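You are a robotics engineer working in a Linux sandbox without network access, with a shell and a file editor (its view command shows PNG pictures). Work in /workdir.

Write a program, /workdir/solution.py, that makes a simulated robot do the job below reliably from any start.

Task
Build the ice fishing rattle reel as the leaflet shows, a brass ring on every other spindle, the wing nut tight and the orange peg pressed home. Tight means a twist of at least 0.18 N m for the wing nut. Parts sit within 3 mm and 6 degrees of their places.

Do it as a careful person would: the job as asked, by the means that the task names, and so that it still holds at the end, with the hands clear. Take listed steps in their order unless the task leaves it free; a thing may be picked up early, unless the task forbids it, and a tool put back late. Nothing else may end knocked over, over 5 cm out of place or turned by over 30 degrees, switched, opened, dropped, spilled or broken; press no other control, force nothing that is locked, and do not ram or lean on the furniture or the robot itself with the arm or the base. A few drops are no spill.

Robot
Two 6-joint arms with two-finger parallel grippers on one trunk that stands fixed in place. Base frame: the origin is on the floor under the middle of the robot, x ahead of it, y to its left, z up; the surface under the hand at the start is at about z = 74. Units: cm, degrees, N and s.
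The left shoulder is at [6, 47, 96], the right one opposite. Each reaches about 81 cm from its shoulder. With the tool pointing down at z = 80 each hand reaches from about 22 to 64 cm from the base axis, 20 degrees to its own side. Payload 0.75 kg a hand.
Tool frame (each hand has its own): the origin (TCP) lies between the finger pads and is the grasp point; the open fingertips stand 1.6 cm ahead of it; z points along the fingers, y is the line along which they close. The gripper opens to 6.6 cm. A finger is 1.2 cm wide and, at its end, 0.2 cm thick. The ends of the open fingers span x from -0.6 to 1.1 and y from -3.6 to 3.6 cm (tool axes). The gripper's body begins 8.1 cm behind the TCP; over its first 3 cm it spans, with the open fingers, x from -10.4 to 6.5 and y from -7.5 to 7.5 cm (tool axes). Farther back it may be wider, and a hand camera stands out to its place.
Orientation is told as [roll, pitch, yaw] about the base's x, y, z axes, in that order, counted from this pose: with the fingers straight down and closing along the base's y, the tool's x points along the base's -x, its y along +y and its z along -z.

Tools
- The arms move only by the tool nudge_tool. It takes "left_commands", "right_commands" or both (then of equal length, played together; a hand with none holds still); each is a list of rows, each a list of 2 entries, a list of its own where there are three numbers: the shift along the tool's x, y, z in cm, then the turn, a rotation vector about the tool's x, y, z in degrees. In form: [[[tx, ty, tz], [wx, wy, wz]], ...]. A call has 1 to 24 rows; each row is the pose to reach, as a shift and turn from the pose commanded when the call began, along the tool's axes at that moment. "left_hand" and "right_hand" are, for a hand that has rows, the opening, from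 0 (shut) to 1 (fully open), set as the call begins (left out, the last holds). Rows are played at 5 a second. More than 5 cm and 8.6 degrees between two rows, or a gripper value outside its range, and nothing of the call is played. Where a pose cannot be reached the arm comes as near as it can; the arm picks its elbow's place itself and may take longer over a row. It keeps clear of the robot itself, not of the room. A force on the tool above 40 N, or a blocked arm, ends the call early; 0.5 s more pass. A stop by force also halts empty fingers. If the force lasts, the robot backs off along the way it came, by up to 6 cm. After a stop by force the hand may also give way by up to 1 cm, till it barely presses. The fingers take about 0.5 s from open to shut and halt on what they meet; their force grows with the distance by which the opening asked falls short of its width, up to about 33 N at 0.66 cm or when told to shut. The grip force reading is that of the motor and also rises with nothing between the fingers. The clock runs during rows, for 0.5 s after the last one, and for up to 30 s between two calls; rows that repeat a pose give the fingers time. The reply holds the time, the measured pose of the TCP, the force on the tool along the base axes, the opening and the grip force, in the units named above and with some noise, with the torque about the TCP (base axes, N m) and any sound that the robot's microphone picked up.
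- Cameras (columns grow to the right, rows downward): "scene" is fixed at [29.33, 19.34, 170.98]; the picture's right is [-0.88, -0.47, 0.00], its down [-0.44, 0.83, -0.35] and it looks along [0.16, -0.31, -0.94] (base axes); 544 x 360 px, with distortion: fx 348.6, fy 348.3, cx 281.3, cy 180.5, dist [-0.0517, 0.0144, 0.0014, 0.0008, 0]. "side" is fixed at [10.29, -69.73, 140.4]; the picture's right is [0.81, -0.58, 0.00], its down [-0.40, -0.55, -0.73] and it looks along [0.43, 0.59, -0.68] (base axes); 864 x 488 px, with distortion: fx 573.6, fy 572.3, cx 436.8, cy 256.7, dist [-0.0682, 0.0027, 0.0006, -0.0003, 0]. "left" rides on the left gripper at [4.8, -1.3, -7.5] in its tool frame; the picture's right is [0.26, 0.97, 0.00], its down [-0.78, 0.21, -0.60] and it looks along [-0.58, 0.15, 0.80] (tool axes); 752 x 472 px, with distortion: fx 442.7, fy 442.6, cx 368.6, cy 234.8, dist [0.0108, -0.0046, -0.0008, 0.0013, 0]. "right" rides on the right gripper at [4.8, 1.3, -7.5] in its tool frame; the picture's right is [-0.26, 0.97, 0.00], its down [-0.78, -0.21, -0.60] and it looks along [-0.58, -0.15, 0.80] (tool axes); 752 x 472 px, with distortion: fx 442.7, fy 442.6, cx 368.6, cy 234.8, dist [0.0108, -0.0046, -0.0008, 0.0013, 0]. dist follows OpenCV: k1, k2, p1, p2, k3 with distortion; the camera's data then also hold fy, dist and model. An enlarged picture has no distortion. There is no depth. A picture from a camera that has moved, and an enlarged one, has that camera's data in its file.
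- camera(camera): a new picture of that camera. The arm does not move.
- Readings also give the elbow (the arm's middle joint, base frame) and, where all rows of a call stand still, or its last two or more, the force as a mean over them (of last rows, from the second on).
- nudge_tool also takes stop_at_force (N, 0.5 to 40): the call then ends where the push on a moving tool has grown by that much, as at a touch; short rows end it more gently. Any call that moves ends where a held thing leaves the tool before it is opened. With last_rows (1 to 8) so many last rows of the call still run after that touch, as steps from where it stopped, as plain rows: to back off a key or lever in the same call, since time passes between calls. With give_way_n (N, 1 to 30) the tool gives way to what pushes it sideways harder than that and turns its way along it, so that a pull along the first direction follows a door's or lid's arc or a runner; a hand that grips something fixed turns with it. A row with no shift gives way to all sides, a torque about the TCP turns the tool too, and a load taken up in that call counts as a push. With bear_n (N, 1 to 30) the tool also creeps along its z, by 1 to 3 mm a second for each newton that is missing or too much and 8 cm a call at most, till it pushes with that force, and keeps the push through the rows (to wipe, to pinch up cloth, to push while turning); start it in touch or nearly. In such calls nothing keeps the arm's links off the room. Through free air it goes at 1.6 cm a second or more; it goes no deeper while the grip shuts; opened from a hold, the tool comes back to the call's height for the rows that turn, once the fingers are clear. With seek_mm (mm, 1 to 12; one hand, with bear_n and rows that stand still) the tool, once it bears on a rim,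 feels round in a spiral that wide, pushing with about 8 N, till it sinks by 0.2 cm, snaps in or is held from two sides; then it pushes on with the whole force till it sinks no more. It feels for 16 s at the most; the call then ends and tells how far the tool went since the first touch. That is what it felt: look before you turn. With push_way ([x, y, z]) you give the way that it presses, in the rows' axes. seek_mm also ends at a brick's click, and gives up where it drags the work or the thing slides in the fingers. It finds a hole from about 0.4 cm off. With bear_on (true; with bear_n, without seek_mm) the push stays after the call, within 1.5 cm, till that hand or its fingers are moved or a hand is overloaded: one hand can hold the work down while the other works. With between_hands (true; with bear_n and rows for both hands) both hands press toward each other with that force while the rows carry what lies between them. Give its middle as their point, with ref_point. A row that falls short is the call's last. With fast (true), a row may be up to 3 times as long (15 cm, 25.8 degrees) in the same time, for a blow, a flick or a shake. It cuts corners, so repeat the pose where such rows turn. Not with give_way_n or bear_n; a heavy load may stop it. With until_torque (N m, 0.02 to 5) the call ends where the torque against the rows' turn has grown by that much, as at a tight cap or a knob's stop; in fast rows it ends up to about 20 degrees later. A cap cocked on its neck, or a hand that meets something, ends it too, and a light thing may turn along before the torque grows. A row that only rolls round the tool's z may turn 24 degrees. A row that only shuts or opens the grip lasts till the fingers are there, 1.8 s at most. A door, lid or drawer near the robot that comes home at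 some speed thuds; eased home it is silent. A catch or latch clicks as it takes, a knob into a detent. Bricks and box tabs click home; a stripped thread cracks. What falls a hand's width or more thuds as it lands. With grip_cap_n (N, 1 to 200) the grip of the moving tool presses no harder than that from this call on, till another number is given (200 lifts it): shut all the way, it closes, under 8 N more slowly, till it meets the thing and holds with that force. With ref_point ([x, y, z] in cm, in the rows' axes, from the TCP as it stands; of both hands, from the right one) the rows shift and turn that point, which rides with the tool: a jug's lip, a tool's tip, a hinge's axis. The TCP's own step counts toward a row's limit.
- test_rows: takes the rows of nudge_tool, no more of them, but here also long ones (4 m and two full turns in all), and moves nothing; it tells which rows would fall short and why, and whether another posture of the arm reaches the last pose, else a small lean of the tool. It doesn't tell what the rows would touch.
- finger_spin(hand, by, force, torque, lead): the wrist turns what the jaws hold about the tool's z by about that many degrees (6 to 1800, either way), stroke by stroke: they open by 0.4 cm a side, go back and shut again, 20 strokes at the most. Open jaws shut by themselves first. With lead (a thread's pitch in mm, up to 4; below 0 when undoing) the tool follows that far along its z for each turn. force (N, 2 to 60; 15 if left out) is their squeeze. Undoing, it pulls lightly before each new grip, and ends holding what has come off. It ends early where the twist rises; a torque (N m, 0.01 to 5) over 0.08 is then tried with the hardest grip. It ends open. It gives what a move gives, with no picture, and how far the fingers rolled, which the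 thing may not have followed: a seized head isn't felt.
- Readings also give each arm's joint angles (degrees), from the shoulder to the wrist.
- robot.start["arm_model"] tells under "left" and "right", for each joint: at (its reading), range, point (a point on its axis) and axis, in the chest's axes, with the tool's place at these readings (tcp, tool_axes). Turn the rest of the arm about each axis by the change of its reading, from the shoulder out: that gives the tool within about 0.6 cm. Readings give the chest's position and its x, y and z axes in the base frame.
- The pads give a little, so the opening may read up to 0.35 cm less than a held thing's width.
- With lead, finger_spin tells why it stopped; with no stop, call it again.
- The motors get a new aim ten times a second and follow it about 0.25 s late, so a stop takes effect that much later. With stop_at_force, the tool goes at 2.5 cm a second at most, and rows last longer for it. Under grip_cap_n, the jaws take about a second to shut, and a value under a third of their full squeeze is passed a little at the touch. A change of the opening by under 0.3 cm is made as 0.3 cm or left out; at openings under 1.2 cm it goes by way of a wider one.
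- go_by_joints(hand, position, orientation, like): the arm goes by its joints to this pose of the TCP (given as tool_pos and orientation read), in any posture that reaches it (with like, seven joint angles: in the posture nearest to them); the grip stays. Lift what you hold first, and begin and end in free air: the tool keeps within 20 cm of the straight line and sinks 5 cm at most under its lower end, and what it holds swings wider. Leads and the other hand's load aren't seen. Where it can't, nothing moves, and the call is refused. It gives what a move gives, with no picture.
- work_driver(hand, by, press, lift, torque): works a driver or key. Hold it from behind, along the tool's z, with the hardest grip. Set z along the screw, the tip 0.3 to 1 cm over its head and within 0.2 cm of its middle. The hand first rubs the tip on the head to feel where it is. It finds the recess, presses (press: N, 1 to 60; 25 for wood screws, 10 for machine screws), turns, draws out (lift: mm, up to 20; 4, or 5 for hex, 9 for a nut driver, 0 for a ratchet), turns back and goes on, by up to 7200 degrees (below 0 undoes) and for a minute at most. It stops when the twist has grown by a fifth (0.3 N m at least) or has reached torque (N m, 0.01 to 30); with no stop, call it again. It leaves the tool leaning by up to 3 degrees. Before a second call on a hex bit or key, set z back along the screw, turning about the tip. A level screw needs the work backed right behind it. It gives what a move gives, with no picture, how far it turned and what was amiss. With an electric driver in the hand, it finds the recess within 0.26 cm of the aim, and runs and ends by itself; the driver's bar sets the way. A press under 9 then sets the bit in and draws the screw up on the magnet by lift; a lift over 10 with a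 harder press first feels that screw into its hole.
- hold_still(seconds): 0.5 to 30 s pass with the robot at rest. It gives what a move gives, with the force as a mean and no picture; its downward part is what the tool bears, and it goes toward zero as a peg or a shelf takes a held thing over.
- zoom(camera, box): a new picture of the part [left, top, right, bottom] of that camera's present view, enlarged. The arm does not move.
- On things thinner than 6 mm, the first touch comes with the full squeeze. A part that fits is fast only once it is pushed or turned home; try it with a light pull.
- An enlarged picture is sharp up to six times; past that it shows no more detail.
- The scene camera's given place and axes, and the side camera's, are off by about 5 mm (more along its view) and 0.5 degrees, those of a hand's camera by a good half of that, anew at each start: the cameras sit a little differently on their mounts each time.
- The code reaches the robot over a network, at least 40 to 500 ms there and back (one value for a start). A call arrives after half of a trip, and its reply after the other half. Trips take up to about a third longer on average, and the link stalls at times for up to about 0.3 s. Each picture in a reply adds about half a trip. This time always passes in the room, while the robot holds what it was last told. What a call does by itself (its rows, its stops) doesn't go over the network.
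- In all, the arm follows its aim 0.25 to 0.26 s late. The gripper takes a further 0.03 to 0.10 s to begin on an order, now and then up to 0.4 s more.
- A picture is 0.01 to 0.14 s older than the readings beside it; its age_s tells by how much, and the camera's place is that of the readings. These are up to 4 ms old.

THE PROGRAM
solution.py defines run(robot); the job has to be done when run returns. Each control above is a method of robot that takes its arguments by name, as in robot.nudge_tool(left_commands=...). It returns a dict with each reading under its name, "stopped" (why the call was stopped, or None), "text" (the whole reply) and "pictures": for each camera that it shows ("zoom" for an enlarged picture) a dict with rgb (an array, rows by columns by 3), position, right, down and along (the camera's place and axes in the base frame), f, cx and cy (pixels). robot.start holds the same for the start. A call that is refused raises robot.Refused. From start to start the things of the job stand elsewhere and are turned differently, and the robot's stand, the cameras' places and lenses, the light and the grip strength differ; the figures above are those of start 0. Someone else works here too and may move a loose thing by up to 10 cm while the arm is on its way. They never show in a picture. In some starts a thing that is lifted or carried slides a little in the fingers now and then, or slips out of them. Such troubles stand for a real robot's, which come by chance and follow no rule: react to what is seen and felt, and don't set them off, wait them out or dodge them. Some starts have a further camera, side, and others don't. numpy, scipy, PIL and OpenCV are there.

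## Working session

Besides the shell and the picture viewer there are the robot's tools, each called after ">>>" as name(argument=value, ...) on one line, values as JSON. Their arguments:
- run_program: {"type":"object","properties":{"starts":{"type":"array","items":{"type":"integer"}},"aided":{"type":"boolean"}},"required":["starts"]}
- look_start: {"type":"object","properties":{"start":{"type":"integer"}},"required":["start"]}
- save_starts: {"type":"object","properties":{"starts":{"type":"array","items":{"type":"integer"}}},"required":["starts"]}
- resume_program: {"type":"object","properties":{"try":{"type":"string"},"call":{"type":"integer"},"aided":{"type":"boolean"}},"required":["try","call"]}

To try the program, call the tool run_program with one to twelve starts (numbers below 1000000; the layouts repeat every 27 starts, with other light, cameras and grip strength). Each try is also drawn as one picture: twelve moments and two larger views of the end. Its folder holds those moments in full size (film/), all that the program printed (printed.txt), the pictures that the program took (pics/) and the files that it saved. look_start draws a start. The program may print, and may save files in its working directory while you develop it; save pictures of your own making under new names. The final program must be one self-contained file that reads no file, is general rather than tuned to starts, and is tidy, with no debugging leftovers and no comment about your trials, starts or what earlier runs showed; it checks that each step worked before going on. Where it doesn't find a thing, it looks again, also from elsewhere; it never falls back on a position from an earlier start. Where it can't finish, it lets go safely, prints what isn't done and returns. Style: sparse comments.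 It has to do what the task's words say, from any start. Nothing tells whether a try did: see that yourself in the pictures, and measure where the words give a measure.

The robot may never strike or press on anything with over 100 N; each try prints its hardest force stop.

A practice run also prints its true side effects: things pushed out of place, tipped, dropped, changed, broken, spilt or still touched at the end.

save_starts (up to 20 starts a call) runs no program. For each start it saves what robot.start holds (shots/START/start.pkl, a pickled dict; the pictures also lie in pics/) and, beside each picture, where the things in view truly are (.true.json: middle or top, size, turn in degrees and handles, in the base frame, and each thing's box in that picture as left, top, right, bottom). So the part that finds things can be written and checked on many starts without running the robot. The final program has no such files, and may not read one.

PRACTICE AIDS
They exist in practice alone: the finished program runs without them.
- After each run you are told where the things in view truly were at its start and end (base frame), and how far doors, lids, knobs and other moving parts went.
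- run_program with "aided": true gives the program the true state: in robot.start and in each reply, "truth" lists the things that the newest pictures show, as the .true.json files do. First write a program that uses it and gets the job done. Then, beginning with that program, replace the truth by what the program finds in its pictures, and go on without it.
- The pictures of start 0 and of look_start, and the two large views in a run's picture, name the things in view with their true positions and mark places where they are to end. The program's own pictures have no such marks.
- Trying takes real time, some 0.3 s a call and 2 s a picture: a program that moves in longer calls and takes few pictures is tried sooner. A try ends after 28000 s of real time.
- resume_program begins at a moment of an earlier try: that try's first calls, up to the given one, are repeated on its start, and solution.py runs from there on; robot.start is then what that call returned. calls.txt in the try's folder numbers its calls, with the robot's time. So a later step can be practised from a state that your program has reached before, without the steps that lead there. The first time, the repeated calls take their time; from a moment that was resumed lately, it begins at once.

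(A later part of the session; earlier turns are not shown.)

```bash
cd /workdir && cat src/60_plan.py src/70_moves.py
```

```text
# ---------------------------------------------------------------- choosing grasps and places

FLOOR = TABLE + 14.5
SPIN, ACROSS = 15 * DEG, (-1, 0, 1, 11, 12, 13)
TILTS = np.array([0, 10, 20, 28, 35, 41, 46, -10, -20]) * DEG
SLANTS = np.array([38, 46, 54, 62, 74, 90, 106, 120, 132]) * DEG
HOUSING_CORNERS = np.vstack([block.corners for block in HOUSING])
HOUSING_EDGES = np.vstack([block.points[::4] for block in HOUSING])

# Hold: the tool's pose in a part's frame. Target: the goal's frame, how the part lies in it, the turn after which the
# goal is the same, the height at which the part meets its seat, and the heights from which it may be let go.
Hold = collections.namedtuple('Hold', 'T width cost')
Target = collections.namedtuple('Target', 'T lie period entry drops', defaults=(STANDING, 0, 0, [0]))
Plan = collections.namedtuple('Plan', 'cost arm hold turn drop')


class Obstacles:
    """The things near a place, as points that the gripper has to stay clear of."""

    def __init__(self, bench, place, but=(), more=()):
        skins = [apply(T, shape.skin) for shape, T in [(t.shape, t.at()) for t in bench.things if t not in but] + list(more)]
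        skins = [P[np.linalg.norm((P - place)[:, :2], axis=1) < 24] for P in skins]
        skins = [P for P in skins if len(P)] + [np.zeros((1, 3))]
        self.points, self.starts = np.vstack(skins), np.cumsum([0] + [len(P) for P in skins[:-1]])
        self.leaflet = bench.leaflet.at()

    def cost(self, T, width):
        P = apply(inv(T), self.points)
        P[:, 1] = np.abs(P[:, 1])
        body = np.min([block.distance(P) for block in HOUSING], axis=0)
        P[:, 1] -= width / 2
        fingers = np.minimum(FINGER.distance(P), KNUCKLE.distance(P))
        body = np.r_[np.minimum.reduceat(body, self.starts), apply(T, HOUSING_CORNERS)[:, 2].min() - TABLE,
                     clearance(self.leaflet, T, width) - .5]
        fingers = np.minimum.reduceat(fingers, self.starts)
        if body.min() < .5 or fingers.min() < .08:
            return np.inf
        return (np.maximum(2 - body, 0) ** 2).sum() + 6 * (np.maximum(.7 - fingers, 0) ** 2).sum()


def clearance(leaflet, T, width):
    """How far the gripper is from the leaflet and from the robot's own platform."""
    points = np.vstack([HOUSING_EDGES] + [apply(J, shape.corners) for shape, J in jaws(width)])
    return min(LEAFLET.distance(apply(inv(leaflet) @ T, points)).min(), PLATFORM.distance(apply(T, points)).min())


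def strain(arm, *poses):
    """A cost for the postures of these poses; infinite where the arm cannot take them well."""
    Q = [arm.joints(T) for T in poses]
    least = min(margin(q) for q in Q)
    if least < 0:
        return np.inf
    return 3 * max(1 - least / (14 * DEG), 0) ** 2 + .25 * Q[0][3] ** 2 + .1 * Q[0][5] ** 2


def holds(thing):
    """The ways to take a thing as it rests now."""
    def hold(R, tip, width, cost):
        return Hold(pose(tip - R @ FINGERTIP, R), width, cost)
    kind, shape = thing.kind, thing.shape
    if thing.lying():
        low = shape.radius - .15
        across = [hold(facing(spin, way * a), [low - .5 * abs(np.cos(a)), 0, max(kind.grip, shape.high * .45)], kind.width,
                       (a - 50 * DEG) ** 2) for spin, way in ((0, 1), (np.pi, -1)) for a in SLANTS]
        by_ends = [hold(facing(a, np.pi / 2) @ rz(way * np.pi / 2), [low - .5 * abs(np.sin(a)), 0, shape.high / 2], shape.high, 3)
                   for way in (1, -1) for a in np.arange(-3, 4) * SPIN]
        return across + by_ends * int(shape.high < FULL_OPENING - 1.2)
    grips = [(spin, kind.width, 0) for spin in range(24)]
    if thing.parent is not None and thing.parent.shape is TRAY:
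        grips = [(spin, kind.width, 0) for spin in ACROSS]
    if shape is NUT:
        grips = [(spin, kind.width, 0) for spin in (6, 18)] + [(spin, BOSS, 1.5) for spin in ACROSS]
    height = max(kind.grip, TABLE + .1 - thing.place()[2])
    return [hold(facing(spin * SPIN, tilt), (height + .5 * abs(np.sin(tilt))) * UP, width, cost + 2 * (tilt - 15 * DEG) ** 2)
            for spin, width, cost in grips for tilt in TILTS]


def backed(T, distance):
    return T @ pose((0, 0, -distance))


def aloft(T, hang=0.):
    return shifted(T, max(FLOOR + hang - apply(T, FINGERTIP)[2], 0) * UP)


def stand_off(thing):
    return 9. if thing.name in ('disc', 'reel arm') else 5.


def pick_cost(arm, thing, hold, around):
    T = thing.at() @ hold.T
    view = backed(T, stand_off(thing))
    cost = hold.cost + strain(arm, T, view, aloft(view), aloft(T, thing.kind.grip))
    for step in (T, backed(T, 2.5), view, shifted(T, 2.5 * UP), shifted(T, 6 * UP)):
        cost += around.cost(step, hold.width + 1.4) * (1 if step is T else .2) if cost < np.inf else 0
    return cost


def easiest_pick(bench, thing, but=(), more=()):
    around = Obstacles(bench, thing.place(), [thing, *but], more)
    return min(pick_cost(arm, thing, hold, around) for arm in bench.arms for hold in holds(thing))


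def put_cost(arm, T, width, hang, target, around):
    """Gives the cost of letting a thing go from the tool's pose T, and from how high that is best done."""
    cost, drops = strain(arm, T, aloft(shifted(T, (target.entry + 3) * UP), hang)), target.drops
    if cost == np.inf:
        return cost, 0
    heights = np.r_[drops, spaced(drops[-1], max(target.entry, drops[-1]) + 2, 2)[1:]]
    costs = np.array([around.cost(shifted(T, h * UP), width + .9) for h in heights])
    return min((cost + costs[k:].max() + .35 * h, h) for k, h in enumerate(drops))


def plan(bench, thing, target, but=(), more=()):
    """The best arm, hold, turn about the goal's axis and height of release; no arm if there is no way."""
    here, there = (Obstacles(bench, T[:3, 3], [thing, *but], more) for T in (thing.at(), target.T))
    picks = [(pick_cost(arm, thing, hold, here) + .3 * (arm is not bench.busy) + bench.dislike(thing, arm, hold), arm, hold)
             for arm in bench.arms for hold in holds(thing)]
    best, known = Plan(np.inf, None, None, 0, 0), {}
    for first, arm, hold in sorted(picks, key=lambda pick: pick[0]):
        if first >= best.cost:
            break
        for turn in np.arange(0, 2 * np.pi - .01, target.period or SPIN):
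            T = target.T @ pose(R=rz(turn)) @ target.lie @ hold.T
            key = arm.side, hold.width, tuple(T.round(3).ravel())
            if key not in known:
                known[key] = put_cost(arm, T, hold.width, thing.kind.grip, target, there)
            if first + known[key][0] < best.cost:
                best = Plan(first + known[key][0], arm, hold, turn, known[key][1])
    TRACE('planned', thing, best)
    return best


def grid(bench, step):
    x, y = np.meshgrid(np.arange(bench.edge + 3, 58, step), np.arange(-50, 50, step))
    return np.c_[x.ravel(), y.ravel(), 0 * x.ravel() + TABLE]


def gaps(points, shape, T):
    """How far each point is from the shape, seen from above."""
    return cKDTree(apply(T, shape.skin)[:, :2]).query(points[..., :2])[0]


def reaches(bench, points):
    return [np.linalg.norm((points - arm.shoulder)[..., :2], axis=-1) for arm in bench.arms]


def over(value, limit):
    return np.maximum(value - limit, 0)


def sites(bench):
    """Poses for the reel arm, the best first: both arms reach it, one of them upright, and there is room around it."""
    base = bench.base
    axles = np.vstack([base.place(), grid(bench, 1.)])
    left, right = reaches(bench, axles)
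    near = np.minimum(left, right)
    cost = .12 * over(near, 52) ** 2 + .04 * over(left, 62) ** 2 + .05 * over(right, 59) ** 2
    cost += 1.5 * (np.arange(len(axles)) > 0) + .02 * np.linalg.norm(axles - base.place(), axis=1)
    usable = (near < 56.5) & (left < 69) & (right < 66.5) & (axles[:, 0] > max(bench.edge + 4.5, 27))
    axles, turns = axles[usable], np.arange(-8, 9) * SPIN
    along = np.array([heading(yaw_of(base.at()) + a) for a in turns])
    spine = axles[:, None, None] + np.linspace(0, 15, 6)[:, None] * along[:, None]
    half_width = np.linspace(6, 2.2, 6)
    cost = cost[usable, None] + .5 * turns ** 2 + 1.5 * ((turns != 0) & (np.flatnonzero(usable) == 0)[:, None])
    tail = spine[:, :, -1]
    cost += over(max(bench.edge + 5, 27.5), tail[..., 0]) ** 2 + 9 * over(5, LEAFLET.distance(apply(inv(bench.leaflet.at()), tail)))
    fetch = np.array(reaches(bench, bench.parts['peg'][0].place()))
    cost += np.min([.1 * over(r, 59) ** 2 + min(.1 * over(f, 58) ** 2, 4) for r, f in zip(reaches(bench, tail), fetch)], axis=0)
    for thing in bench.things:
        if base in thing.hosts() or thing.lost():
            continue
        gap = gaps(spine, thing.shape, thing.at())
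        room, to_axle = (gap - half_width).min(-1), gap[..., 0]
        if thing in (bench.rack, bench.tray):
            cost += 40 * over(1.2, room) + .3 * over(2.5, room)
        elif thing.parent is not None:
            cost += .06 * over(12, to_axle) ** 2
        else:
            crowding = .25 * over(3, room) ** 2 + .05 * over(11, to_axle) ** 2
            cost += np.where(room < 1.3, 4 if thing.name == 'disc' else 1.6, np.minimum(crowding, 1.6))
    for k in np.argsort(cost, axis=None)[:400]:
        i, j = np.unravel_index(k, cost.shape)
        if cost[i, j] < 25:
            yield cost[i, j], pose(axles[i], rz(bearing(along[j])))


def spots(bench, thing, site):
    """Free places away from the reel's site as (cost, the arm that brings the thing, pose), the best first."""
    points = grid(bench, 2.)
    size = thing.shape.radius if thing.name == 'disc' else 2.5
    others = [(t.shape, t.at()) for t in bench.things if t is not thing] + [(FINISHED, site)]
    room = np.min([gaps(points, shape, T) for shape, T in others], axis=0) - size
    room = np.minimum(room, np.minimum(LEAFLET.distance(apply(inv(bench.leaflet.at()), points)) - size - 3,
                                       2 * (points[:, 0] - max(bench.edge, 22) - size)))
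    common = .15 * over(7, room) ** 2 + 99 * (room < 1.5) + over(np.abs(points[:, 1]), 42)
    common += .05 * over(18 + size, np.linalg.norm(points - site[:3, 3], axis=1)) ** 2
    common += .03 * np.linalg.norm(points - thing.place(), axis=1)
    found = []
    for (bring, near), (fetch, far) in itertools.product(zip(bench.arms, reaches(bench, points)), repeat=2):
        cost = common + .015 * (far - 43) ** 2 + .06 * over(near, 56) ** 2
        for _ in range(3):
            k = cost.argmin()
            found.append((cost[k], bring, pose(points[k], rz(bearing(fetch.shoulder - points[k])))))
            cost += 99 * (np.linalg.norm(points - points[k], axis=1) < 7)
    return sorted((spot for spot in found if spot[0] < 99), key=lambda spot: spot[0])
# ---------------------------------------------------------------- picking and placing

class Worker(Surveyor):
    def __init__(self, robot):
        super().__init__(robot)
        self.busy = self.cage = None
        self.tried = []
        self.far_camera = Frame(self.belief, None, np.eye(4), np.zeros(6))

    def dislike(self, thing, arm, hold):
        """A cost for taking a thing much as it was taken before."""
        R = (thing.at() @ hold.T)[:3, :3]
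        return sum(1.2 for t, a, old in self.tried if t is thing and a is arm and np.linalg.norm(logm(old.T @ R)) < .3)

    def travel(self, arm, goal, **options):
        here, hang = arm.at(), arm.load.kind.grip + .5 if arm.load else 0
        if np.linalg.norm((here - goal)[:2, 3]) < 1 and np.abs(arm.joints(goal) - arm.q).max() < 30 * DEG:
            return arm.glide(goal, 2.5, **options)
        for rise in (0, 5, 10):
            up, above = (aloft(T, hang) for T in (here, goal))
            start, end = (arm.joints(T) for T in (up, above))
            swing = arm.arc(start, end, FLOOR + hang + rise)
            if not self.leaflet or min(clearance(self.leaflet.at(), arm.at(q), FULL_OPENING) for q in swing) > 1:
                break
        arm.follow(arm.line(here, up, 2.5) + swing + arm.line(above, goal, 2.5), **options)

    def park(self, arm):
        self.travel(arm, pose([26, 52 * arm.sign, 102], facing(20 * DEG * arm.sign, 0)))

    def use(self, arm):
        if self.busy not in (None, arm):
            self.park(self.busy)
        self.busy = arm

    def nearest_arm(self, place):
        return min(self.arms, key=lambda arm: np.linalg.norm(place - arm.shoulder))

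    def survey(self):
        """Finds all loose things with the scene camera, and those still missing with the hands' cameras."""
        self.use(None)
        self.take_stock()
        for arm, radius, angle in itertools.product(self.arms, (27, 42), (0, 35, 70)):
            if not any(t.lost() for t in self.things):
                return
            way = -arm.sign * angle * DEG
            self.use(arm)
            self.travel(arm, pose(arm.shoulder + radius * heading(way) + 6 * UP, facing(way, -10 * DEG)),
                        **({} if arm.load else {'opening': FULL_OPENING}))
            self.locate_lost(*from_above(arm.picture(), arm.camera))

    def inspect(self, arm, target, distance, things, turn=0., tilt=15 * DEG):
        """Looks at these things from where the first of them shows well."""
        self.use(arm)
        around, radial, q = Obstacles(self, target), bearing(target - arm.shoulder), arm.q
        views = [(viewpoint(target, radial + turn + a, t, distance), .5 * a * a + 3 * (t - tilt) ** 2)
                 for a in np.arange(-4, 5) * 20 * DEG for t in TILTS]
        views = sorted(((cost + strain(arm, T, aloft(T)), k, T) for k, (T, cost) in enumerate(views)))
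        best = np.inf, None
        for cost, _, T in views:
            if cost >= best[0]:
                break
            cost += around.cost(T, FULL_OPENING) + 99 * (arm.load is not None and apply(T, FINGERTIP)[2] < FLOOR)
            if cost < best[0]:
                arm.q = arm.joints(T)
                best = min(best, (cost + over(3, self.shown(arm.first, arm.camera, things[0])), T), key=lambda v: v[0])
        arm.q = q
        if best[0] > 99:
            return [False] * len(things)
        self.travel(arm, best[1], **({} if arm.load else {'opening': FULL_OPENING}))
        return self.see(arm, *things)

    def watch_from_afar(self, things):
        """The idle arm looks across at how these things stand to each other."""
        arm = next(a for a in self.arms if a is not self.busy)
        middle = np.mean([t.place() for t in things], axis=0)
        way, distance = bearing(middle - arm.shoulder), np.linalg.norm((middle - arm.shoulder)[:2])
        radius = np.clip(distance - 28, 25, 36)
        tilt = np.arctan2(distance - radius + 8, 103 - middle[2]) - 33 * DEG
        self.travel(arm, pose(arm.shoulder + radius * heading(way) + 2 * UP, facing(way, tilt)), opening=FULL_OPENING)
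        self.far_camera.put(arm.camera, np.eye(4), spread(.15, .15, .3, .3))
        found = self.read(self.snapshot(arm, things), self.far_camera, things)
        self.park(arm)
        return found

    def pick(self, thing, way):
        arm, hold = way.arm, way.hold
        wide, bias = min(hold.width + 1.4, FULL_OPENING), np.zeros(3)
        self.use(arm)
        self.tried.append((thing, arm, (thing.at() @ hold.T)[:3, :3]))
        view = backed(thing.at() @ hold.T, stand_off(thing))
        self.travel(arm, view, opening=FULL_OPENING if thing.name in ('disc', 'reel arm') else wide)
        if not self.see(arm, thing)[0]:
            if not self.inspect(arm, thing.place(), 22, thing.hosts()[:2], tilt=0)[0]:
                raise Trouble(f'the {thing.name} is not where it was', thing)
            self.travel(arm, backed(thing.at() @ hold.T, stand_off(thing)), opening=wide)
        for _ in range(3):
            T = shifted(thing.at() @ hold.T, bias)
            near = backed(T, 2)
            arm.follow(arm.line(arm.at(), near, 1.5) + arm.line(near, T, .5), opening=wide, free=False)
            miss = arm.tip() - apply(thing.at() @ hold.T, FINGERTIP)
            TRACE('note', '  land', miss, level=1 if np.linalg.norm(miss) > .25 else 1.2)
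            if np.linalg.norm(miss) < .25:
                break
            bias -= .5 * miss.clip(-.4, .4)
        if np.linalg.norm(miss) > .6:
            raise Trouble(f'the fingers did not get to the {thing.name}')
        held = inv(arm.at()) @ thing.at()
        arm.grip(0)
        TRACE('note', '  gripped', thing.name, arm.width, offset(inv(hold.T), held)[:3], level=1.2)
        if abs(arm.width - hold.width + .15) > .4:
            raise Trouble(f'the fingers did not close on the {thing.name}', thing)
        held[1, 3] -= apply(held @ hold.T, FINGERTIP)[1]
        on_reel = self.base in thing.hosts()[1:]
        thing.put(arm, held, spread(.15, .12, 3, 3 if thing.period else 0))
        arm.load = thing
        arm.glide(shifted(arm.at(), 1.6 * UP), .5, free=False)
        if on_reel:
            self.jostle()

    def look_in_hand(self, arm, marks=()):
        """Finds the held part anew, and with it what it is to go on; tells whether one of those was found."""
        part = arm.load
        part.loosen(spread(.15, .15, 2.5, 1.5 if part.period else 0))
        found = self.see(arm, part, *marks)
        if not found[0] and not self.see(arm, part)[0]:
            raise Trouble(f'the {part.name} is not held as it was')
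        return any(found[1:])

    def lower(self, arm, seat, height, step, bias=0., **options):
        """Brings the held part to a height over its seat; gives where its foot then is, from that point."""
        goal = seat.at() @ at_height(height)
        arm.glide(shifted(goal, bias) @ inv(arm.load.local()), step, **options)
        miss = arm.load.place() - goal[:3, 3]
        TRACE('note', f'  lower {height:.2f}', miss, level=1.2)
        return miss

    def hover(self, arm, seat, entry, marks, twice=False):
        """Brings the held part over its seat, and sees how the two stand to each other."""
        part = arm.load
        self.travel(arm, seat.at() @ at_height(entry + 2.2) @ inv(part.local()))
        seen = self.look_in_hand(arm, marks)
        if twice or not seen:
            self.jostle()
            if not any(self.watch_from_afar([part, *marks])[1:]) and not seen:
                raise Trouble('the reel is not where it was')

    def line_up(self, arm, seat, height):
        """Stops with the held part just over its seat; gives the aim's correction with which that came right."""
        bias = np.zeros(3)
        for _ in range(4):
            miss = self.lower(arm, seat, height, .5, bias)
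            bias -= .4 * miss * [1, 1, 0]
            if np.linalg.norm(miss[:2]) < .17:
                break
            self.lower(arm, seat, height + 1.2, .6, free=False)
        return bias

    def enter(self, arm, seat, entry, depth, marks):
        """Starts the held part into or onto its seat; pressing down pushes outward, so it aims a little inward."""
        inward = -heading(bearing(seat.place() - arm.shoulder))
        for attempt in range(5):
            self.hover(arm, seat, entry, marks, arm.load.name == 'disc' or attempt > 1)
            bias = self.line_up(arm, seat, entry + .5) + .04 * (1 + attempt % 3) * inward
            short = self.lower(arm, seat, entry - depth, .3, bias, free=False)[2]
            TRACE('note', '  enter', arm.load.name, attempt, round(short, 2), level=1)
            if short < depth - (.25 if arm.load.name == 'peg' else .42):
                return
            self.lower(arm, seat, entry + 1.6, .6, free=False)
            self.jostle()
        raise Trouble(f'the {arm.load.name} did not go on')

    def jostle(self):
        """Whatever touches the reel may shift it and turn its cage."""
        self.base.loosen(spread(.15, 0, 0, 1))
        if self.cage:
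            self.cage.loosen(spread(0, 0, .1, 2))

    def release(self, arm, parent, T, doubt, lie=STANDING):
        part, arm.load = arm.load, None
        part.put(parent, T, doubt, lie)
        arm.grip(min(arm.width + 1.05, FULL_OPENING), rows=2)

    def set_down(self, arm, goal, lie):
        """Lays the held part on the bench."""
        part = arm.load
        self.travel(arm, goal @ at_height(2.5) @ lie @ inv(part.local()))
        self.look_in_hand(arm)
        arm.glide(goal @ at_height(-.05) @ lie @ inv(part.local()), .5, free=False)
        T = part.at() @ inv(lie)
        self.release(arm, None, upright(*T[:2, 3], TABLE, yaw_of(T)), spread(.4, .02, .1, 5), lie)
        arm.glide(shifted(arm.at(), 2.5 * UP), .8, free=False)

    def shift(self, part, site, outlook, limit=np.inf):
        """Moves a part to a free place, unless outlook, the cost of using a part, is over the limit everywhere."""
        lie = part.lie if part.name in ('peg', 'spindle') else STANDING
        turns, period = ((0,), 0) if lie is STANDING else ((90, -90, 55, -55, 125, -125), 2 * np.pi)
        best, double = (np.inf, None, None), copy.copy(part)
        for (cost, _, spot), turn in itertools.product(spots(self, part, site), turns):
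            double.parent, double.base, double.lie = None, spot @ pose(R=rz(turn * DEG)), lie
            later = outlook(double) if cost + 2 < best[0] else np.inf
            if later < limit:
                way = plan(self, part, Target(double.base, lie, period))
                if cost + way.cost + 2 * later < best[0]:
                    best = cost + way.cost + 2 * later, way, double.base @ pose(R=rz(way.turn))
                    TRACE('keep')
        _, way, goal = best
        if way:
            TRACE('kept')
            TRACE('note', 'SHIFT', LOG['plan'], 'to', goal[:2, 3])
            self.pick(part, way)
            self.set_down(way.arm, goal, lie)

    def carry_reel(self, site, way):
        """Carries the reel arm by its axle, just clear of what it passes over."""
        arm, base = way.arm, self.base
        self.pick(base, way)
        swing = arm.arc(arm.q, arm.joints(site @ at_height(1.6) @ inv(base.local())), 0)
        swept = cKDTree(np.vstack([apply(arm.at(q) @ base.local(), BOARD.skin)[:, :2] for q in swing]))
        passed = np.vstack([apply(t.at(), t.shape.skin) for t in self.things if base not in t.hosts()])
        lift = np.r_[passed[swept.query(passed[:, :2])[0] < 1.5, 2] - TABLE, 0].max() + 3
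        arm.glide(shifted(arm.at(), (lift - 1.6) * UP), .8)
        arm.follow(arm.arc(arm.q, arm.joints(site @ at_height(lift) @ way.hold.T), arm.tip()[2] - .5))
        base.loosen(spread(.3, .3, 4, 3))
        self.see(arm, base)
        TRACE('note', '  reel in hand: lift', round(lift, 1), 'lean', round(lean(base.at()) / DEG, 1), base.place())
        arm.glide(site @ inv(base.local()), .5, free=False)
        self.release(arm, None, upright(*base.place()[:2], TABLE, yaw_of(base.at())), spread(.5, .02, .1, 5))
        arm.glide(shifted(arm.at(), 3 * UP), .8, free=False)
```

```bash
cd /workdir && cat src/80_job.py src/90_run.py dev.py exp.py sim.py
```

```text
# ---------------------------------------------------------------- the job

THREAD_START, NUT_SEAT, PITCH = 12.85, 12.1, .125
TIGHT = .37

# The leaflet's steps; the seat is on the reel arm or on its first disc, the cage.
Step = collections.namedtuple('Step', 'name on_cage seats entry drops')
STEPS = [Step('spacer', False, [at_height(2)], 11, [0, 1, 2, 3]),
         Step('disc', False, [at_height(3.2)], 9.8, [.1, .6, 1.2]),
         Step('sleeve', False, [at_height(5.6)], 7.4, [.1, 1, 2]),
         Step('spindle', True, [pose(hole + .1 * UP) for hole in HOLES], .9, [0]),
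         Step('ring', True, [pose(hole + UP) for hole in HOLES[::2]], 4.6, [.3, 1, 2, 3]),
         Step('disc', True, [at_height(5.6)], 4.2, [0]),
         Step('washer', False, [at_height(11.2)], 1.8, [.7]),
         Step('collar', False, [at_height(11.6)], 1.4, [.7]),
         Step('wing nut', False, [at_height(THREAD_START)], .15, [0]),
         Step('peg', False, [pose((TAIL, 0, .6))], 1.4, [0])]


class Builder(Worker):
    def __init__(self, robot):
        super().__init__(robot)
        self.fitted = []
        self.todo = [step._replace(seats=list(step.seats)) for step in STEPS]

    def prepare(self):
        for arm in self.arms:
            self.find_fingers(arm, arm.first)
            self.park(arm)
        self.survey()
        self.persist(self.calibrate)
        self.persist(self.settle_reel)

    def assemble(self):
        while self.todo:
            step = self.todo[0]
            while step.seats:
                self.persist(self.mount, step)
            if step.name == 'wing nut':
                self.persist(self.screw_down, self.fitted[-1])
            del self.todo[0]
        self.use(None)

    def persist(self, action, *arguments):
        TRACE('check', self, action)
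        for _ in range(6):
            try:
                missing = [t.name for t in self.things if t.lost()]
                if missing:
                    raise Trouble('not found: ' + ', '.join(missing))
                return action(*arguments)
            except Trouble as trouble:
                print(f'{trouble}; looking again')
                self.recover(trouble.suspect)
        raise Trouble('too many attempts have failed')

    def let_go(self):
        arm = self.busy
        if arm and arm.load and arm.width > .5:
            self.put_aside(arm)
        elif arm:
            if arm.load:
                arm.load.lose()
            arm.load = None
            arm.grip(min(arm.width + 1.5, FULL_OPENING))

    def recover(self, suspect):
        """Empties the hand and finds out where everything is."""
        self.let_go()
        before = suspect and suspect.place()
        self.survey()
        if suspect and suspect.parent in (self.rack, self.tray) and np.linalg.norm(suspect.place() - before) < 1:
            if not self.inspect(self.nearest_arm(before), before, 22, [suspect, suspect.parent], turn=.7)[0]:
                suspect.lose()
                self.survey()

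    def put_aside(self, arm):
        """Lays the held part on the bench much as it is held."""
        part, tip = arm.load, arm.tip()
        goal = shifted(arm.at(), (TABLE + .1 - apply(part.at(), part.shape.skin)[:, 2].min()) * UP)
        if part is not self.base:
            spot = next(T[:3, 3] for _, bring, T in spots(self, part, self.base.at()) if bring is arm)
            R = rz(bearing(spot - arm.shoulder) - bearing(tip - arm.shoulder)) @ goal[:3, :3]
            goal = pose(np.r_[spot[:2], apply(goal, FINGERTIP)[2]] - R @ FINGERTIP, R)
            arm.glide(aloft(arm.at(), part.kind.grip + .5), 1, free=False)
            self.travel(arm, shifted(goal, 2.5 * UP))
        arm.glide(goal, .5, free=False)
        self.release(arm, None, np.eye(4), np.zeros(6))

    def calibrate(self):
        """Each arm looks at the reel arm from two sides, which tells how its joints err."""
        for arm in sorted(self.arms, key=lambda arm: arm is self.nearest_arm(self.base.place())):
            for turn, tilt in ((.8, 0), (-.8, 25)):
                if not self.inspect(arm, apply(self.base.at(), [4, 0, 4]), 28, [self.base], turn, tilt * DEG)[0]:
                    raise Trouble('the reel arm is not where it was')

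    def choose_site(self):
        """Where to build the reel, whether it is there already, and the loose parts that are in the way."""
        small = [t for t in self.loose() if t not in (self.base, self.rack, self.tray)]
        for cost, site in sites(self):
            stays = np.abs(offset(site, self.base.at())).max() < .01
            if stays or plan(self, self.base, Target(site, period=2 * np.pi), but=small).arm:
                gap = {t: gaps(apply(t.at(), t.shape.skin), FINISHED, site).min() for t in small}
                TRACE('note', 'SITE', site[:2, 3], round(yaw_of(site) / DEG), 'from', self.base.place()[:2], round(yaw_of(self.base.at()) / DEG), 'cost %.1f' % cost)
                return site, stays, [t for t in small if (gap[t] < 1.2 and not stays) or gap[t] < 12
                                     and self.outlook(t, site, t) > easiest_pick(self, t) + 3]
        raise Trouble('there is no room to build the reel')

    def outlook(self, part, site, double):
        """The cost of taking a part from its double's place once the reel stands at the site."""
        scene = dict(but=[part, self.base], more=[(FINISHED, site)])
        if part.name == 'peg':
            return plan(self, double, Target(site @ STEPS[-1].seats[0], entry=STEPS[-1].entry), **scene).cost
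        return easiest_pick(self, double, **scene)

    def settle_reel(self):
        site, stays, in_the_way = self.choose_site()
        for part in in_the_way:
            self.shift(part, site, functools.partial(self.outlook, part, site))
        if not stays:
            way = plan(self, self.base, Target(site, period=2 * np.pi))
            if not way.arm or min(gaps(apply(t.at(), t.shape.skin), BOARD, site).min() for t in self.things[1:]) < .6:
                raise Trouble('the reel arm cannot be moved')
            self.carry_reel(site, way)
            if not self.inspect(way.arm, apply(self.base.at(), [4, 0, 4]), 28, [self.base])[0]:
                raise Trouble('the reel arm is not where it was put')

    def marks(self, step, seat):
        """The things by which a seat is found."""
        discs = [t for t in self.fitted if t.name == 'disc']
        spindles = [t for t in self.fitted if t.name == 'spindle']
        return {'ring': discs + [t for t in spindles if np.linalg.norm((t.place() - seat.place())[:2]) < 1],
                'disc': discs + [self.base] + spindles, 'peg': [self.base]}.get(step.name, discs[-1:] + [self.base])

    def mount(self, step):
        """Puts one part of this step on one of its free seats."""
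        host = self.cage if step.on_cage else self.base
        way, part, k, target = self.choose(step, host)
        if way.cost > 7:
            self.shift(part, self.base.at(), lambda double: plan(self, double, target, but=[part]).cost, way.cost - 3)
            way, part, k, target = self.choose(step, host)
        if not way.arm:
            raise Trouble(f'there is no way to put the {step.name} on')
        arm, seat = way.arm, Seat(host, step.seats[k] @ pose(R=rz(way.turn)))
        TRACE('note', 'MOUNT', LOG['plan'], level=1)
        marks = self.marks(step, seat)
        self.pick(part, way)
        if step.name == 'wing nut':
            self.start_nut(arm, seat, marks)
        else:
            self.enter(arm, seat, step.entry, min(step.entry - way.drop + .05, .85), marks)
        if step.name == 'peg':
            self.press(arm, 14)
        elif step.entry - way.drop > 1:
            if step.entry - way.drop > 2.5:
                self.lower(arm, seat, way.drop + 1.4, .8, free=False)
            self.lower(arm, seat, way.drop, .4, free=False)
        self.release(arm, host, seat.local(), spread(.04, .3, 1.5, 3 if part.period else 0))
        self.jostle()
        self.confirm(arm, part, seat, marks)
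        if step.name == 'peg' and not arm.snapped:
            self.push_home(part)
        self.fitted.append(part)
        self.cage = self.cage or (part if step.name == 'disc' else None)
        del step.seats[k]

    def choose(self, step, host):
        """The plan, the part, and the seat's number and target to go on with."""
        free = [t for t in self.parts[step.name] if t not in self.fitted]
        arm = self.nearest_arm(free[0].place())
        goals = [host.at() @ T for T in step.seats]
        free.sort(key=lambda t: np.linalg.norm(t.place() - (self.base.place() if t.parent is not self.rack else arm.shoulder)))
        order = np.argsort([-np.linalg.norm(T[:3, 3] - arm.shoulder) for T in goals])
        best = None
        for part, k in list(itertools.product(free, order[:2]))[:6]:
            target = Target(goals[k], STANDING, part.period if step.on_cage else 0, step.entry, step.drops)
            way = plan(self, part, target)
            if not best or way.cost < best[0].cost:
                best = way, part, k, target
                TRACE('keep')
            if way.cost < 3:
                break
        TRACE('kept')
        return best

    def confirm(self, arm, part, seat, marks):
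        for turn, tilt in ((0, 20), (.9, 30), (-.9, 30)):
            if self.inspect(arm, seat.place() + UP, 20, [part, *marks], turn, tilt * DEG)[0]:
                miss = offset(seat.at(), part.at())
                TRACE('note', '  seated', part.name, miss[:3], miss[3:] / DEG, level=1)
                if miss[2] < (1. if part.name == 'peg' else .22) and np.linalg.norm(miss[3:5]) < 5 * DEG:
                    return
                raise Trouble(f'the {part.name} is not down on its seat')
        part.lose()
        raise Trouble(f'the {part.name} is not on its seat')

    def start_nut(self, arm, seat, marks):
        """Sets the nut on the axle's tip so lightly that the thread takes it."""
        for _ in range(5):
            self.hover(arm, seat, .15, marks)
            bias = self.line_up(arm, seat, .7)
            self.lower(arm, seat, -.2, .3, bias, free=False)
            self.jostle()
            self.look_in_hand(arm, marks)
            miss = arm.load.place() - seat.place()
            TRACE('note', '  nut start', miss, level=1)
            if np.linalg.norm(miss[:2]) < .1 and miss[2] < .15:
                seat.T = upright(0, 0, THREAD_START, yaw_of(inv(self.base.at()) @ arm.load.at()))
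                return
            self.lower(arm, seat, 1.6, .5, free=False)
        raise Trouble('the wing nut did not take the thread')

    def press(self, arm, most):
        """Pushes down, harder and harder, till something snaps home."""
        arm.snapped, q = False, arm.aimed()
        for force in np.arange(3, most + 1, 1.5):
            stopped = arm.play([q + arm.springs(-force * UP)] * 3)
            TRACE('note', '  press', force, arm.reply[arm.side + '_wrist_force'][2], arm.snapped, level=1)
            if stopped or arm.snapped or arm.reply[arm.side + '_wrist_force'][2] > 35:
                break
        if not stopped:
            arm.play([q + arm.springs(-force / 2 * UP)] * 2)

    def push_home(self, peg):
        """Presses on the peg's head with the shut fingers."""
        arm, head = self.nearest_arm(peg.place()), apply(peg.at(), PEG.high * UP)
        around, radial = Obstacles(self, head, [peg]), bearing(head - arm.shoulder)
        pushes = [pose(head + .5 * np.sin(t) * UP - facing(radial + a, t) @ FINGERTIP, facing(radial + a, t))
                  for t in TILTS[:6] for a in np.arange(-6, 7) * SPIN]
        T = min(pushes, key=lambda T: strain(arm, T, aloft(T)) + around.cost(T, 0) + 9 * (1 + T[2, 2]))
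        self.use(arm)
        self.travel(arm, shifted(T, 2 * UP), opening=0)
        arm.glide(shifted(T, -.2 * UP), .4, free=False)
        self.press(arm, 24)
        arm.glide(shifted(T, 3 * UP), .8, free=False)

    def watch_nut(self, arm, nut):
        """Gives the nut's height on the axle."""
        disc = [t for t in self.fitted if t.name == 'disc'][-1]
        self.base.loosen(spread(.25, 0, 0, 2))
        self.cage.loosen(spread(0, 0, .1, 6))
        nut.loosen(spread(.02, .12, 1, 10))
        if not (np.linalg.norm(arm.tip() - nut.place()) < 3 and all(self.see(arm, nut, disc))):
            if not any(all(self.inspect(arm, nut.place(), 18, [nut, disc], turn)) for turn in (0, .9)):
                raise Trouble('the wing nut is not where it was')
        TRACE('note', '  nut at', nut.local()[:3, 3], 'base', self.base.place()[:2], level=1)
        return nut.local()[2, 3]

    def grip_nut(self, arm, nut, bias, force):
        """Takes the nut from above between its wings and leans on it, so that the reel cannot turn along."""
        goal = apply(self.base.at(), (nut.local()[2, 3] + .35) * UP)
        for _ in range(4):
            q = arm.joints(pose(goal + bias + 1.6 * UP, facing(yaw_of(nut.at()), 0)))
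            q[5] = wrap(q[5] + 75 * DEG, np.pi) - 75 * DEG
            above = shifted(arm.at(q), UP)
            if np.linalg.norm(arm.tip() - goal) > 2.5:
                self.travel(arm, shifted(above, 2 * UP), opening=5.6)
            high = arm.joints(above)
            arm.follow([np.r_[high[:5], arm.q[5]], high] + arm.line(above, arm.at(q), .4), opening=5.6)
            miss = apply(arm.at(), 1.6 * UP) - goal
            bias -= .5 * miss
            TRACE('note', '    land', miss, level=1.2)
            if abs(miss[2]) < .3 and np.linalg.norm(miss[:2]) < .35:
                break
        q, push = arm.aimed(), arm.springs(-force * UP)
        arm.play([q] * 4 + [q + push / 2, q + push], 0)
        if not 1.25 < arm.width < 1.85:
            raise Trouble('the fingers did not close on the wing nut')
        return push

    def tighten(self, arm):
        """Turns in small steps till the wrist reads a safe margin over the twist that is asked for."""
        twists = [0.] * 6
        while arm.q[5] < 140 * DEG and len(twists) < 36:
            if arm.roll(6 * DEG, 2 * DEG):
                return False
            twists.append(arm.reply[arm.side + '_ft_torque'][2])
            if min(twists[-2:]) > TIGHT or min(twists[-6:]) > .28:
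                TRACE('note', '  tight', twists[6:], level=1)
                return True
        TRACE('note', '  not tight', twists[6:], level=1)
        return False

    def screw_down(self, nut):
        arm, bias, seated = self.nearest_arm(nut.place()), np.zeros(3), False
        if np.linalg.norm((nut.place() - arm.shoulder)[:2]) > 57.5:
            raise Trouble('the reel stands too far away for turning the nut')
        self.use(arm)
        for stroke in range(30):
            if stroke % 3 == 0 or seated:
                seated &= self.watch_nut(arm, nut) < NUT_SEAT + .25
            push, start = self.grip_nut(arm, nut, bias, 10 if seated else 8), arm.q[5]
            tight = seated and self.tighten(arm)
            if seated:
                arm.roll(-2 * DEG, 2 * DEG)
            else:
                seated = bool(arm.roll(100 * DEG - start, 12 * DEG, until_torque=.14))
            turn = arm.q[5] - start
            TRACE('note', '  stroke', stroke, round(turn / DEG), arm.width, arm.reply[arm.side + '_ft_torque'][2], seated, level=1.2)
            height = max(NUT_SEAT, nut.local()[2, 3] - PITCH * turn / (2 * np.pi))
            nut.put(self.base, upright(0, 0, height, yaw_of(nut.local()) - turn + 25 * DEG * seated),
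                    spread(.02, .1, 1, 20 if seated else 6))
            if arm.aim is not None:
                arm.play([arm.aimed() - push / 2, arm.aimed() - push])
            if seated or stroke % 3 == 2:
                arm.grip(5.6, rows=2)
            if tight and self.watch_nut(arm, nut) < NUT_SEAT + .2:
                return
        raise Trouble('the wing nut did not come tight')


def run(robot):
    builder = Builder(robot)
    try:
        builder.prepare()
        builder.assemble()
        print('The rattle reel is built.')
    except (Trouble, robot.Refused) as trouble:
        print(f'Stopped: {trouble}. Not done: ' + ', '.join(step.name for step in builder.todo))
        with contextlib.suppress(Trouble, robot.Refused):
            builder.let_go()
            builder.use(None)


# ---- dev hooks
import pickle, time, os, sys, json, glob
np.set_printoptions(precision=2, suppress=True, linewidth=200)
LOG = {'move': [], 'seen': [], 'n': 0, 'verbose': 1.2, 'save': 1}
def draw(pic, shape, T, im=None, cover=None, col=(0, 255, 255)):
    im = pic.rgb.copy() if im is None else im
    P, D = pic.outline(shape, T, cover or Group())
    for u, v in np.round(pic.pixel(apply(T, P))).astype(int): im[v:v + 2, u:u + 2] = col
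    return im
def TRACE(kind, *a, **k):
    if kind == 'move':
        arm, q0, path, aim, way, free, stopped = a
        LOG['move'].append(dict(side=arm.side, t=arm.reply['t'], q0=q0, goal=path[-1], n=len(path), aim=aim, way=way, free=free, q=arm.q, trim=arm.trim.copy()))
        if LOG['verbose'] > 1.5: print('   move', arm.side, arm.reply['t'], len(path), 'short', (path[-1] - arm.q) / DEG, 'miss', apply(arm.at(path[-1]), FINGERTIP) - apply(arm.at(), FINGERTIP))
    elif kind == 'sight':
        thing, pic, camera, cover, ok, found, shape = a
        cands = LOG.pop('cands', [])
        share, odd, miss = next(((c[1], c[2], c[3]) for c in cands if found and c[0] is found[1]), (0, 0, np.zeros(6)))
        T = found[1] if ok else inv(camera.at()) @ thing.at()
        arm = camera.parent if isinstance(camera.parent, Arm) else getattr(camera.parent, 'parent', None) if isinstance(camera, Frame) else None
        hand = isinstance(arm, Arm)
        if hand and not hasattr(pic, 'n'):
            LOG['n'] += 1; pic.n = LOG['n']; pic.im = pic.rgb.copy()
        if not ok or share < .65 or odd > 12: LOG['odd'] = True
        if LOG['verbose'] and thing.name != 'fingers' and (not ok or share < .62 or odd > 15 or LOG['verbose'] > 1.2): print(f'  [{getattr(pic, "n", "-")}] {"seen" if ok else "MISS"} {thing.name} share {share:.2f} odd {odd:.1f}', *([miss[:3], miss[3:] / DEG] if ok else []))
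        if LOG['save'] and hand:
            draw(pic, shape, T, pic.im, cover, (0, 255, 255) if ok else (255, 0, 0))
            cv2.putText(pic.im, str(pic.n), (5, 22), 0, .7, (255, 255, 0), 2)
            cv2.imwrite(f'{LOG.get("dir", ".")}/see{pic.n:03d}.jpg', pic.im[..., ::-1], [cv2.IMWRITE_JPEG_QUALITY, 85])
        if ok and hand:
            LOG['seen'].append(dict(n=pic.n, side=arm.side, q=arm.q, name=thing.name, slot=thing.slots[0], T=T, info=found[2], held=thing.parent is arm, mount=arm.mount, miss=miss, share=share, odd=odd))
    elif kind == 'cand':
        LOG['cands'] = LOG.get('cands', [])[-8:] + [(a[2], a[4], a[5], a[6])]
        if LOG['verbose'] > 2: print('     cand', a[0].name, a[4:], a[2][:3, 3])
    elif kind == 'planned':
        t, p = a
        LOG['plan'] = f'{t.name} ({t.place()[0]:.0f},{t.place()[1]:.0f}) ' + (f'{p.arm.side[0]} tilt {np.arccos(-p.hold.T[2, 2]) / DEG * np.sign(-p.hold.T[2, 0] or 1):.0f} w {p.hold.width} drop {p.drop} cost {p.cost:.1f}' if p.arm else 'NONE')
        if LOG['verbose'] > 1.3: print('PLAN', LOG['plan'])
    elif kind == 'check':
        if LOG['save']:
            b = a[0]; n = b.robot.n
            open(f'ck_{n}.pkl', 'wb').write(freeze((n, LOG['n'], b)))
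            print(f'== call {n} t {LOG.get("t", 0):.0f} pic {LOG["n"]}', a[1].__name__, b.todo[0].name if b.fitted else '')
    elif kind == 'keep': LOG['kept'] = LOG['plan']
    elif kind == 'kept': LOG['plan'] = LOG.pop('kept', None)
    elif kind == 'reply':
        r = a[0].reply; heard = [l.strip() for l in r['text'].split('\n') if 'heard' in l or 'short' in l]
        LOG['t'] = r['t']
        if heard or (r['stopped'] and 'torque grew' not in r['stopped']): print('   t', r['t'], *heard, (r['stopped'] or '')[:110])
    elif kind == 'stock':
        LOG['stock'] = LOG.get('stock', 0) + 1
        if LOG['save']:
            draw_all(*a, f'over{LOG["stock"]}.jpg'); v = a[1]
            pickle.dump(dict(png=cv2.imencode('.png', v.rgb)[1], T=v.T, f=v.f, centre=v.centre), open(f'over{LOG["stock"]}.pkl', 'wb'))
        print('STOCK lost:', [t.name for t in a[0].things if t.lost()])
    elif kind == 'note' and LOG['verbose'] >= k.get('level', 0):
        print(*a)
def truth(n):
    names = {}
    for f in glob.glob(f'/workdir/shots/{n}/pics/*.true.json'):
        for t in json.load(open(f))['things']: names[(t['name'], tuple(t['centre']))] = t
    return list(names.values())
def draw_all(b, pic, cam, name):
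    im = pic.rgb.copy(); back = inv(cam.at())
    for t in b.things:
        if not t.lost():
            P, D = pic.outline(t.shape, back @ t.at(), Group())
            for u, v in np.round(pic.pixel(apply(back @ t.at(), P))).astype(int): im[v, u] = (0, 255, 255)
            if t.parent is None: cv2.putText(im, t.name, tuple((pic.pixel(apply(back, t.place())) + 12).astype(int).tolist()), 0, .7, (255, 255, 0), 2)
    for u, v in np.round(pic.pixel(apply(back @ b.leaflet.at(), LEAFLET.points))).astype(int):
        if u >= 0 and v >= 0: im[v:v + 3, u:u + 3] = (255, 0, 255)
    if name: cv2.imwrite(name, im[..., ::-1])
    return im
class Counting:
    def __init__(s, robot, n=0): s.r, s.start, s.Refused, s.n = robot, robot.start, robot.Refused, n
    def __getattr__(s, name):
        f = getattr(s.r, name)
        def g(**k):
            s.n += 1
            return f(**k)
        return g
import io
def freeze(obj):
    class P(pickle.Pickler):
        def persistent_id(s, o):
            if isinstance(o, (Counting, Fake)): return ('robot', 0)
            if isinstance(o, type) and globals().get(o.__name__) is o: return ('g', o.__name__)
            if isinstance(o, Kind) and o.name in KINDS: return ('kind', o.name)
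            if isinstance(o, Picture): return ('pic', cv2.imencode('.png', o.rgb)[1].tobytes(), o.f, o.centre, o.dist, o.T)
            if isinstance(o, (Lathe, Block, Group)):
                for k, v in globals().items():
                    if v is o: return ('g', k)
    f = io.BytesIO(); P(f).dump(obj)
    return f.getvalue()
class Fake:
    def __init__(s, start=None): s.start = start
def thaw(data, robot=None):
    class U(pickle.Unpickler):
        def persistent_load(s, p):
            if p[0] == 'pic':
                T = p[5]
                return Picture(dict(rgb=cv2.imdecode(np.frombuffer(p[1], 'u1'), 1), f=p[2][0], fy=p[2][1], cx=p[3][0], cy=p[3][1], dist=p[4], position=T[:3, 3], right=T[:3, 0], down=T[:3, 1], along=T[:3, 2]))
            return (robot or Fake()) if p[0] == 'robot' else globals()[p[1]] if p[0] == 'g' else KINDS[p[1]]
    return U(io.BytesIO(data)).load()
def checkpoint(obj, robot, name):
    open(f'ck_{name}.pkl', 'wb').write(freeze((robot.n, LOG['n'], obj)))
    print('CK', name, robot.n)
def restore(path, robot):
    robot.n, LOG['n'], obj = thaw(open(path, 'rb').read(), robot)
    return obj
plain_read = Bench.read
def read_and_keep(self, picture, camera, things):
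    firsts = [a.first for a in self.arms]; replies = [a.reply for a in self.arms]
    for a in self.arms: a.first = None; a.reply = {k: v for k, v in a.reply.items() if k != 'pictures'}
    data = freeze((self, picture, camera, things)) if LOG['save'] else None
    for a, f, r in zip(self.arms, firsts, replies): a.first, a.reply = f, r
    LOG['odd'] = False
    out = plain_read(self, picture, camera, things)
    if data and (LOG['odd'] or LOG['save'] > 1): open(f'pre{picture.n:03d}.pkl', 'wb').write(data)
    return out
Bench.read = read_and_keep
final_run = run
def run(robot):
    import traceback
    log = open('log.txt', 'w'); out = sys.stdout; brief = []
    class Tee:
        def write(s, x): log.write(x); log.flush(); brief.append(x)
        def flush(s): pass
    sys.stdout = Tee(); robot = Counting(robot)
    try:
        RESUME(robot) if 'RESUME' in globals() else final_run(robot)
    except Exception:
        print('CRASH', traceback.format_exc()[-900:])
    finally:
        sys.stdout = out
    pickle.dump({k: LOG[k] for k in ('move', 'seen')}, open('LOG.pkl', 'wb'))
    text = ''.join(brief); lines = text.split('\n')
    keep = [l for l in lines if any(w in l for w in ('looking again', 'Stopped', 'built', 'thud', 'crack', 'tight'))]
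    print('\n'.join(l[:LOG.get("wide",150)] for l in keep[-8:]), text[text.index('CRASH'):] if 'CRASH' in text else '', f't {LOG.get("t", 0):.0f} calls {robot.n} pics {LOG["n"]}')
from c1 import *
LOG['save']=0;LOG['verbose']=0
class Sim(Builder):
    def pick(s,t,way): s.tried.append((t,way.arm,(t.at()@way.hold.T)[:3,:3]));s.busy=way.arm;t.put(way.arm,inv(way.hold.T),np.zeros(6));way.arm.load=t;s.costs.append(f'{t.name[:3]}{way.arm.side[0].upper()}{way.cost:.0f}'+('b' if way.hold.width==BOSS else ''))
    def set_down(s,arm,goal,lie): arm.load.put(None,goal,np.zeros(6),lie);arm.load=None;s.costs[-1]+='*'
    def carry_reel(s,site,way): s.pick(s.base,way);s.set_down(way.arm,site,STANDING)
    def release(s,arm,parent,T,doubt,lie=STANDING): arm.load.put(parent,T,doubt,lie);arm.load=None;arm.snapped=True
    def inspect(s,*a,**k): return [True]*5
    def enter(s,*a): pass
    start_nut=press=confirm=screw_down=enter
    def lower(s,*a,**k): pass
    def persist(s,f,*a): return f(*a)
def load(n,cls=Sim):
    b=cls(Fake(pickle.load(open(f'shots/{n%27}/start.pkl','rb'))))
    if not os.path.exists(f'over/p{n}.pkl'):
        pic=ld(n);b.scene.put(None,pic.T,spread(.5,1,.5,.5));cam=Seat(b.scene,np.eye(4))
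        b.leaflet,b.edge=Seat(b.scene,inv(pic.T)@find_leaflet(pic)),find_edge(pic)
        for a in b.arms: a.q=a.joints(pose([26,52*a.sign,102],facing(0,0)))
        b.locate_lost(pic,cam)
        pickle.dump((b.leaflet.at(),b.edge,[(t.base,t.lying()) for t in b.things]),open(f'over/p{n}.pkl','wb'))
    L,b.edge,Ts=pickle.load(open(f'over/p{n}.pkl','rb'));b.leaflet=Seat(b.scene,inv(b.scene.at())@L)
    for t,(T,ly) in zip(b.things,Ts): t.put(t.parent,T,np.zeros(6),t.kind.lies[0] if ly else STANDING)
    return b
if __name__=='__main__':
  for n in [int(a) for a in sys.argv[1:]]:
    b=load(n);b.costs=[];t0=time.time();print(n%27,end=' ')
    try:
        b.settle_reel()
        b.use=lambda a:None;b.assemble()
    except Trouble as e: b.costs.append('TROUBLE '+e.args[0])
    print('    ',np.round(reaches(b,b.base.place())),*b.costs,'t %.0f'%(time.time()-t0),flush=True)
```

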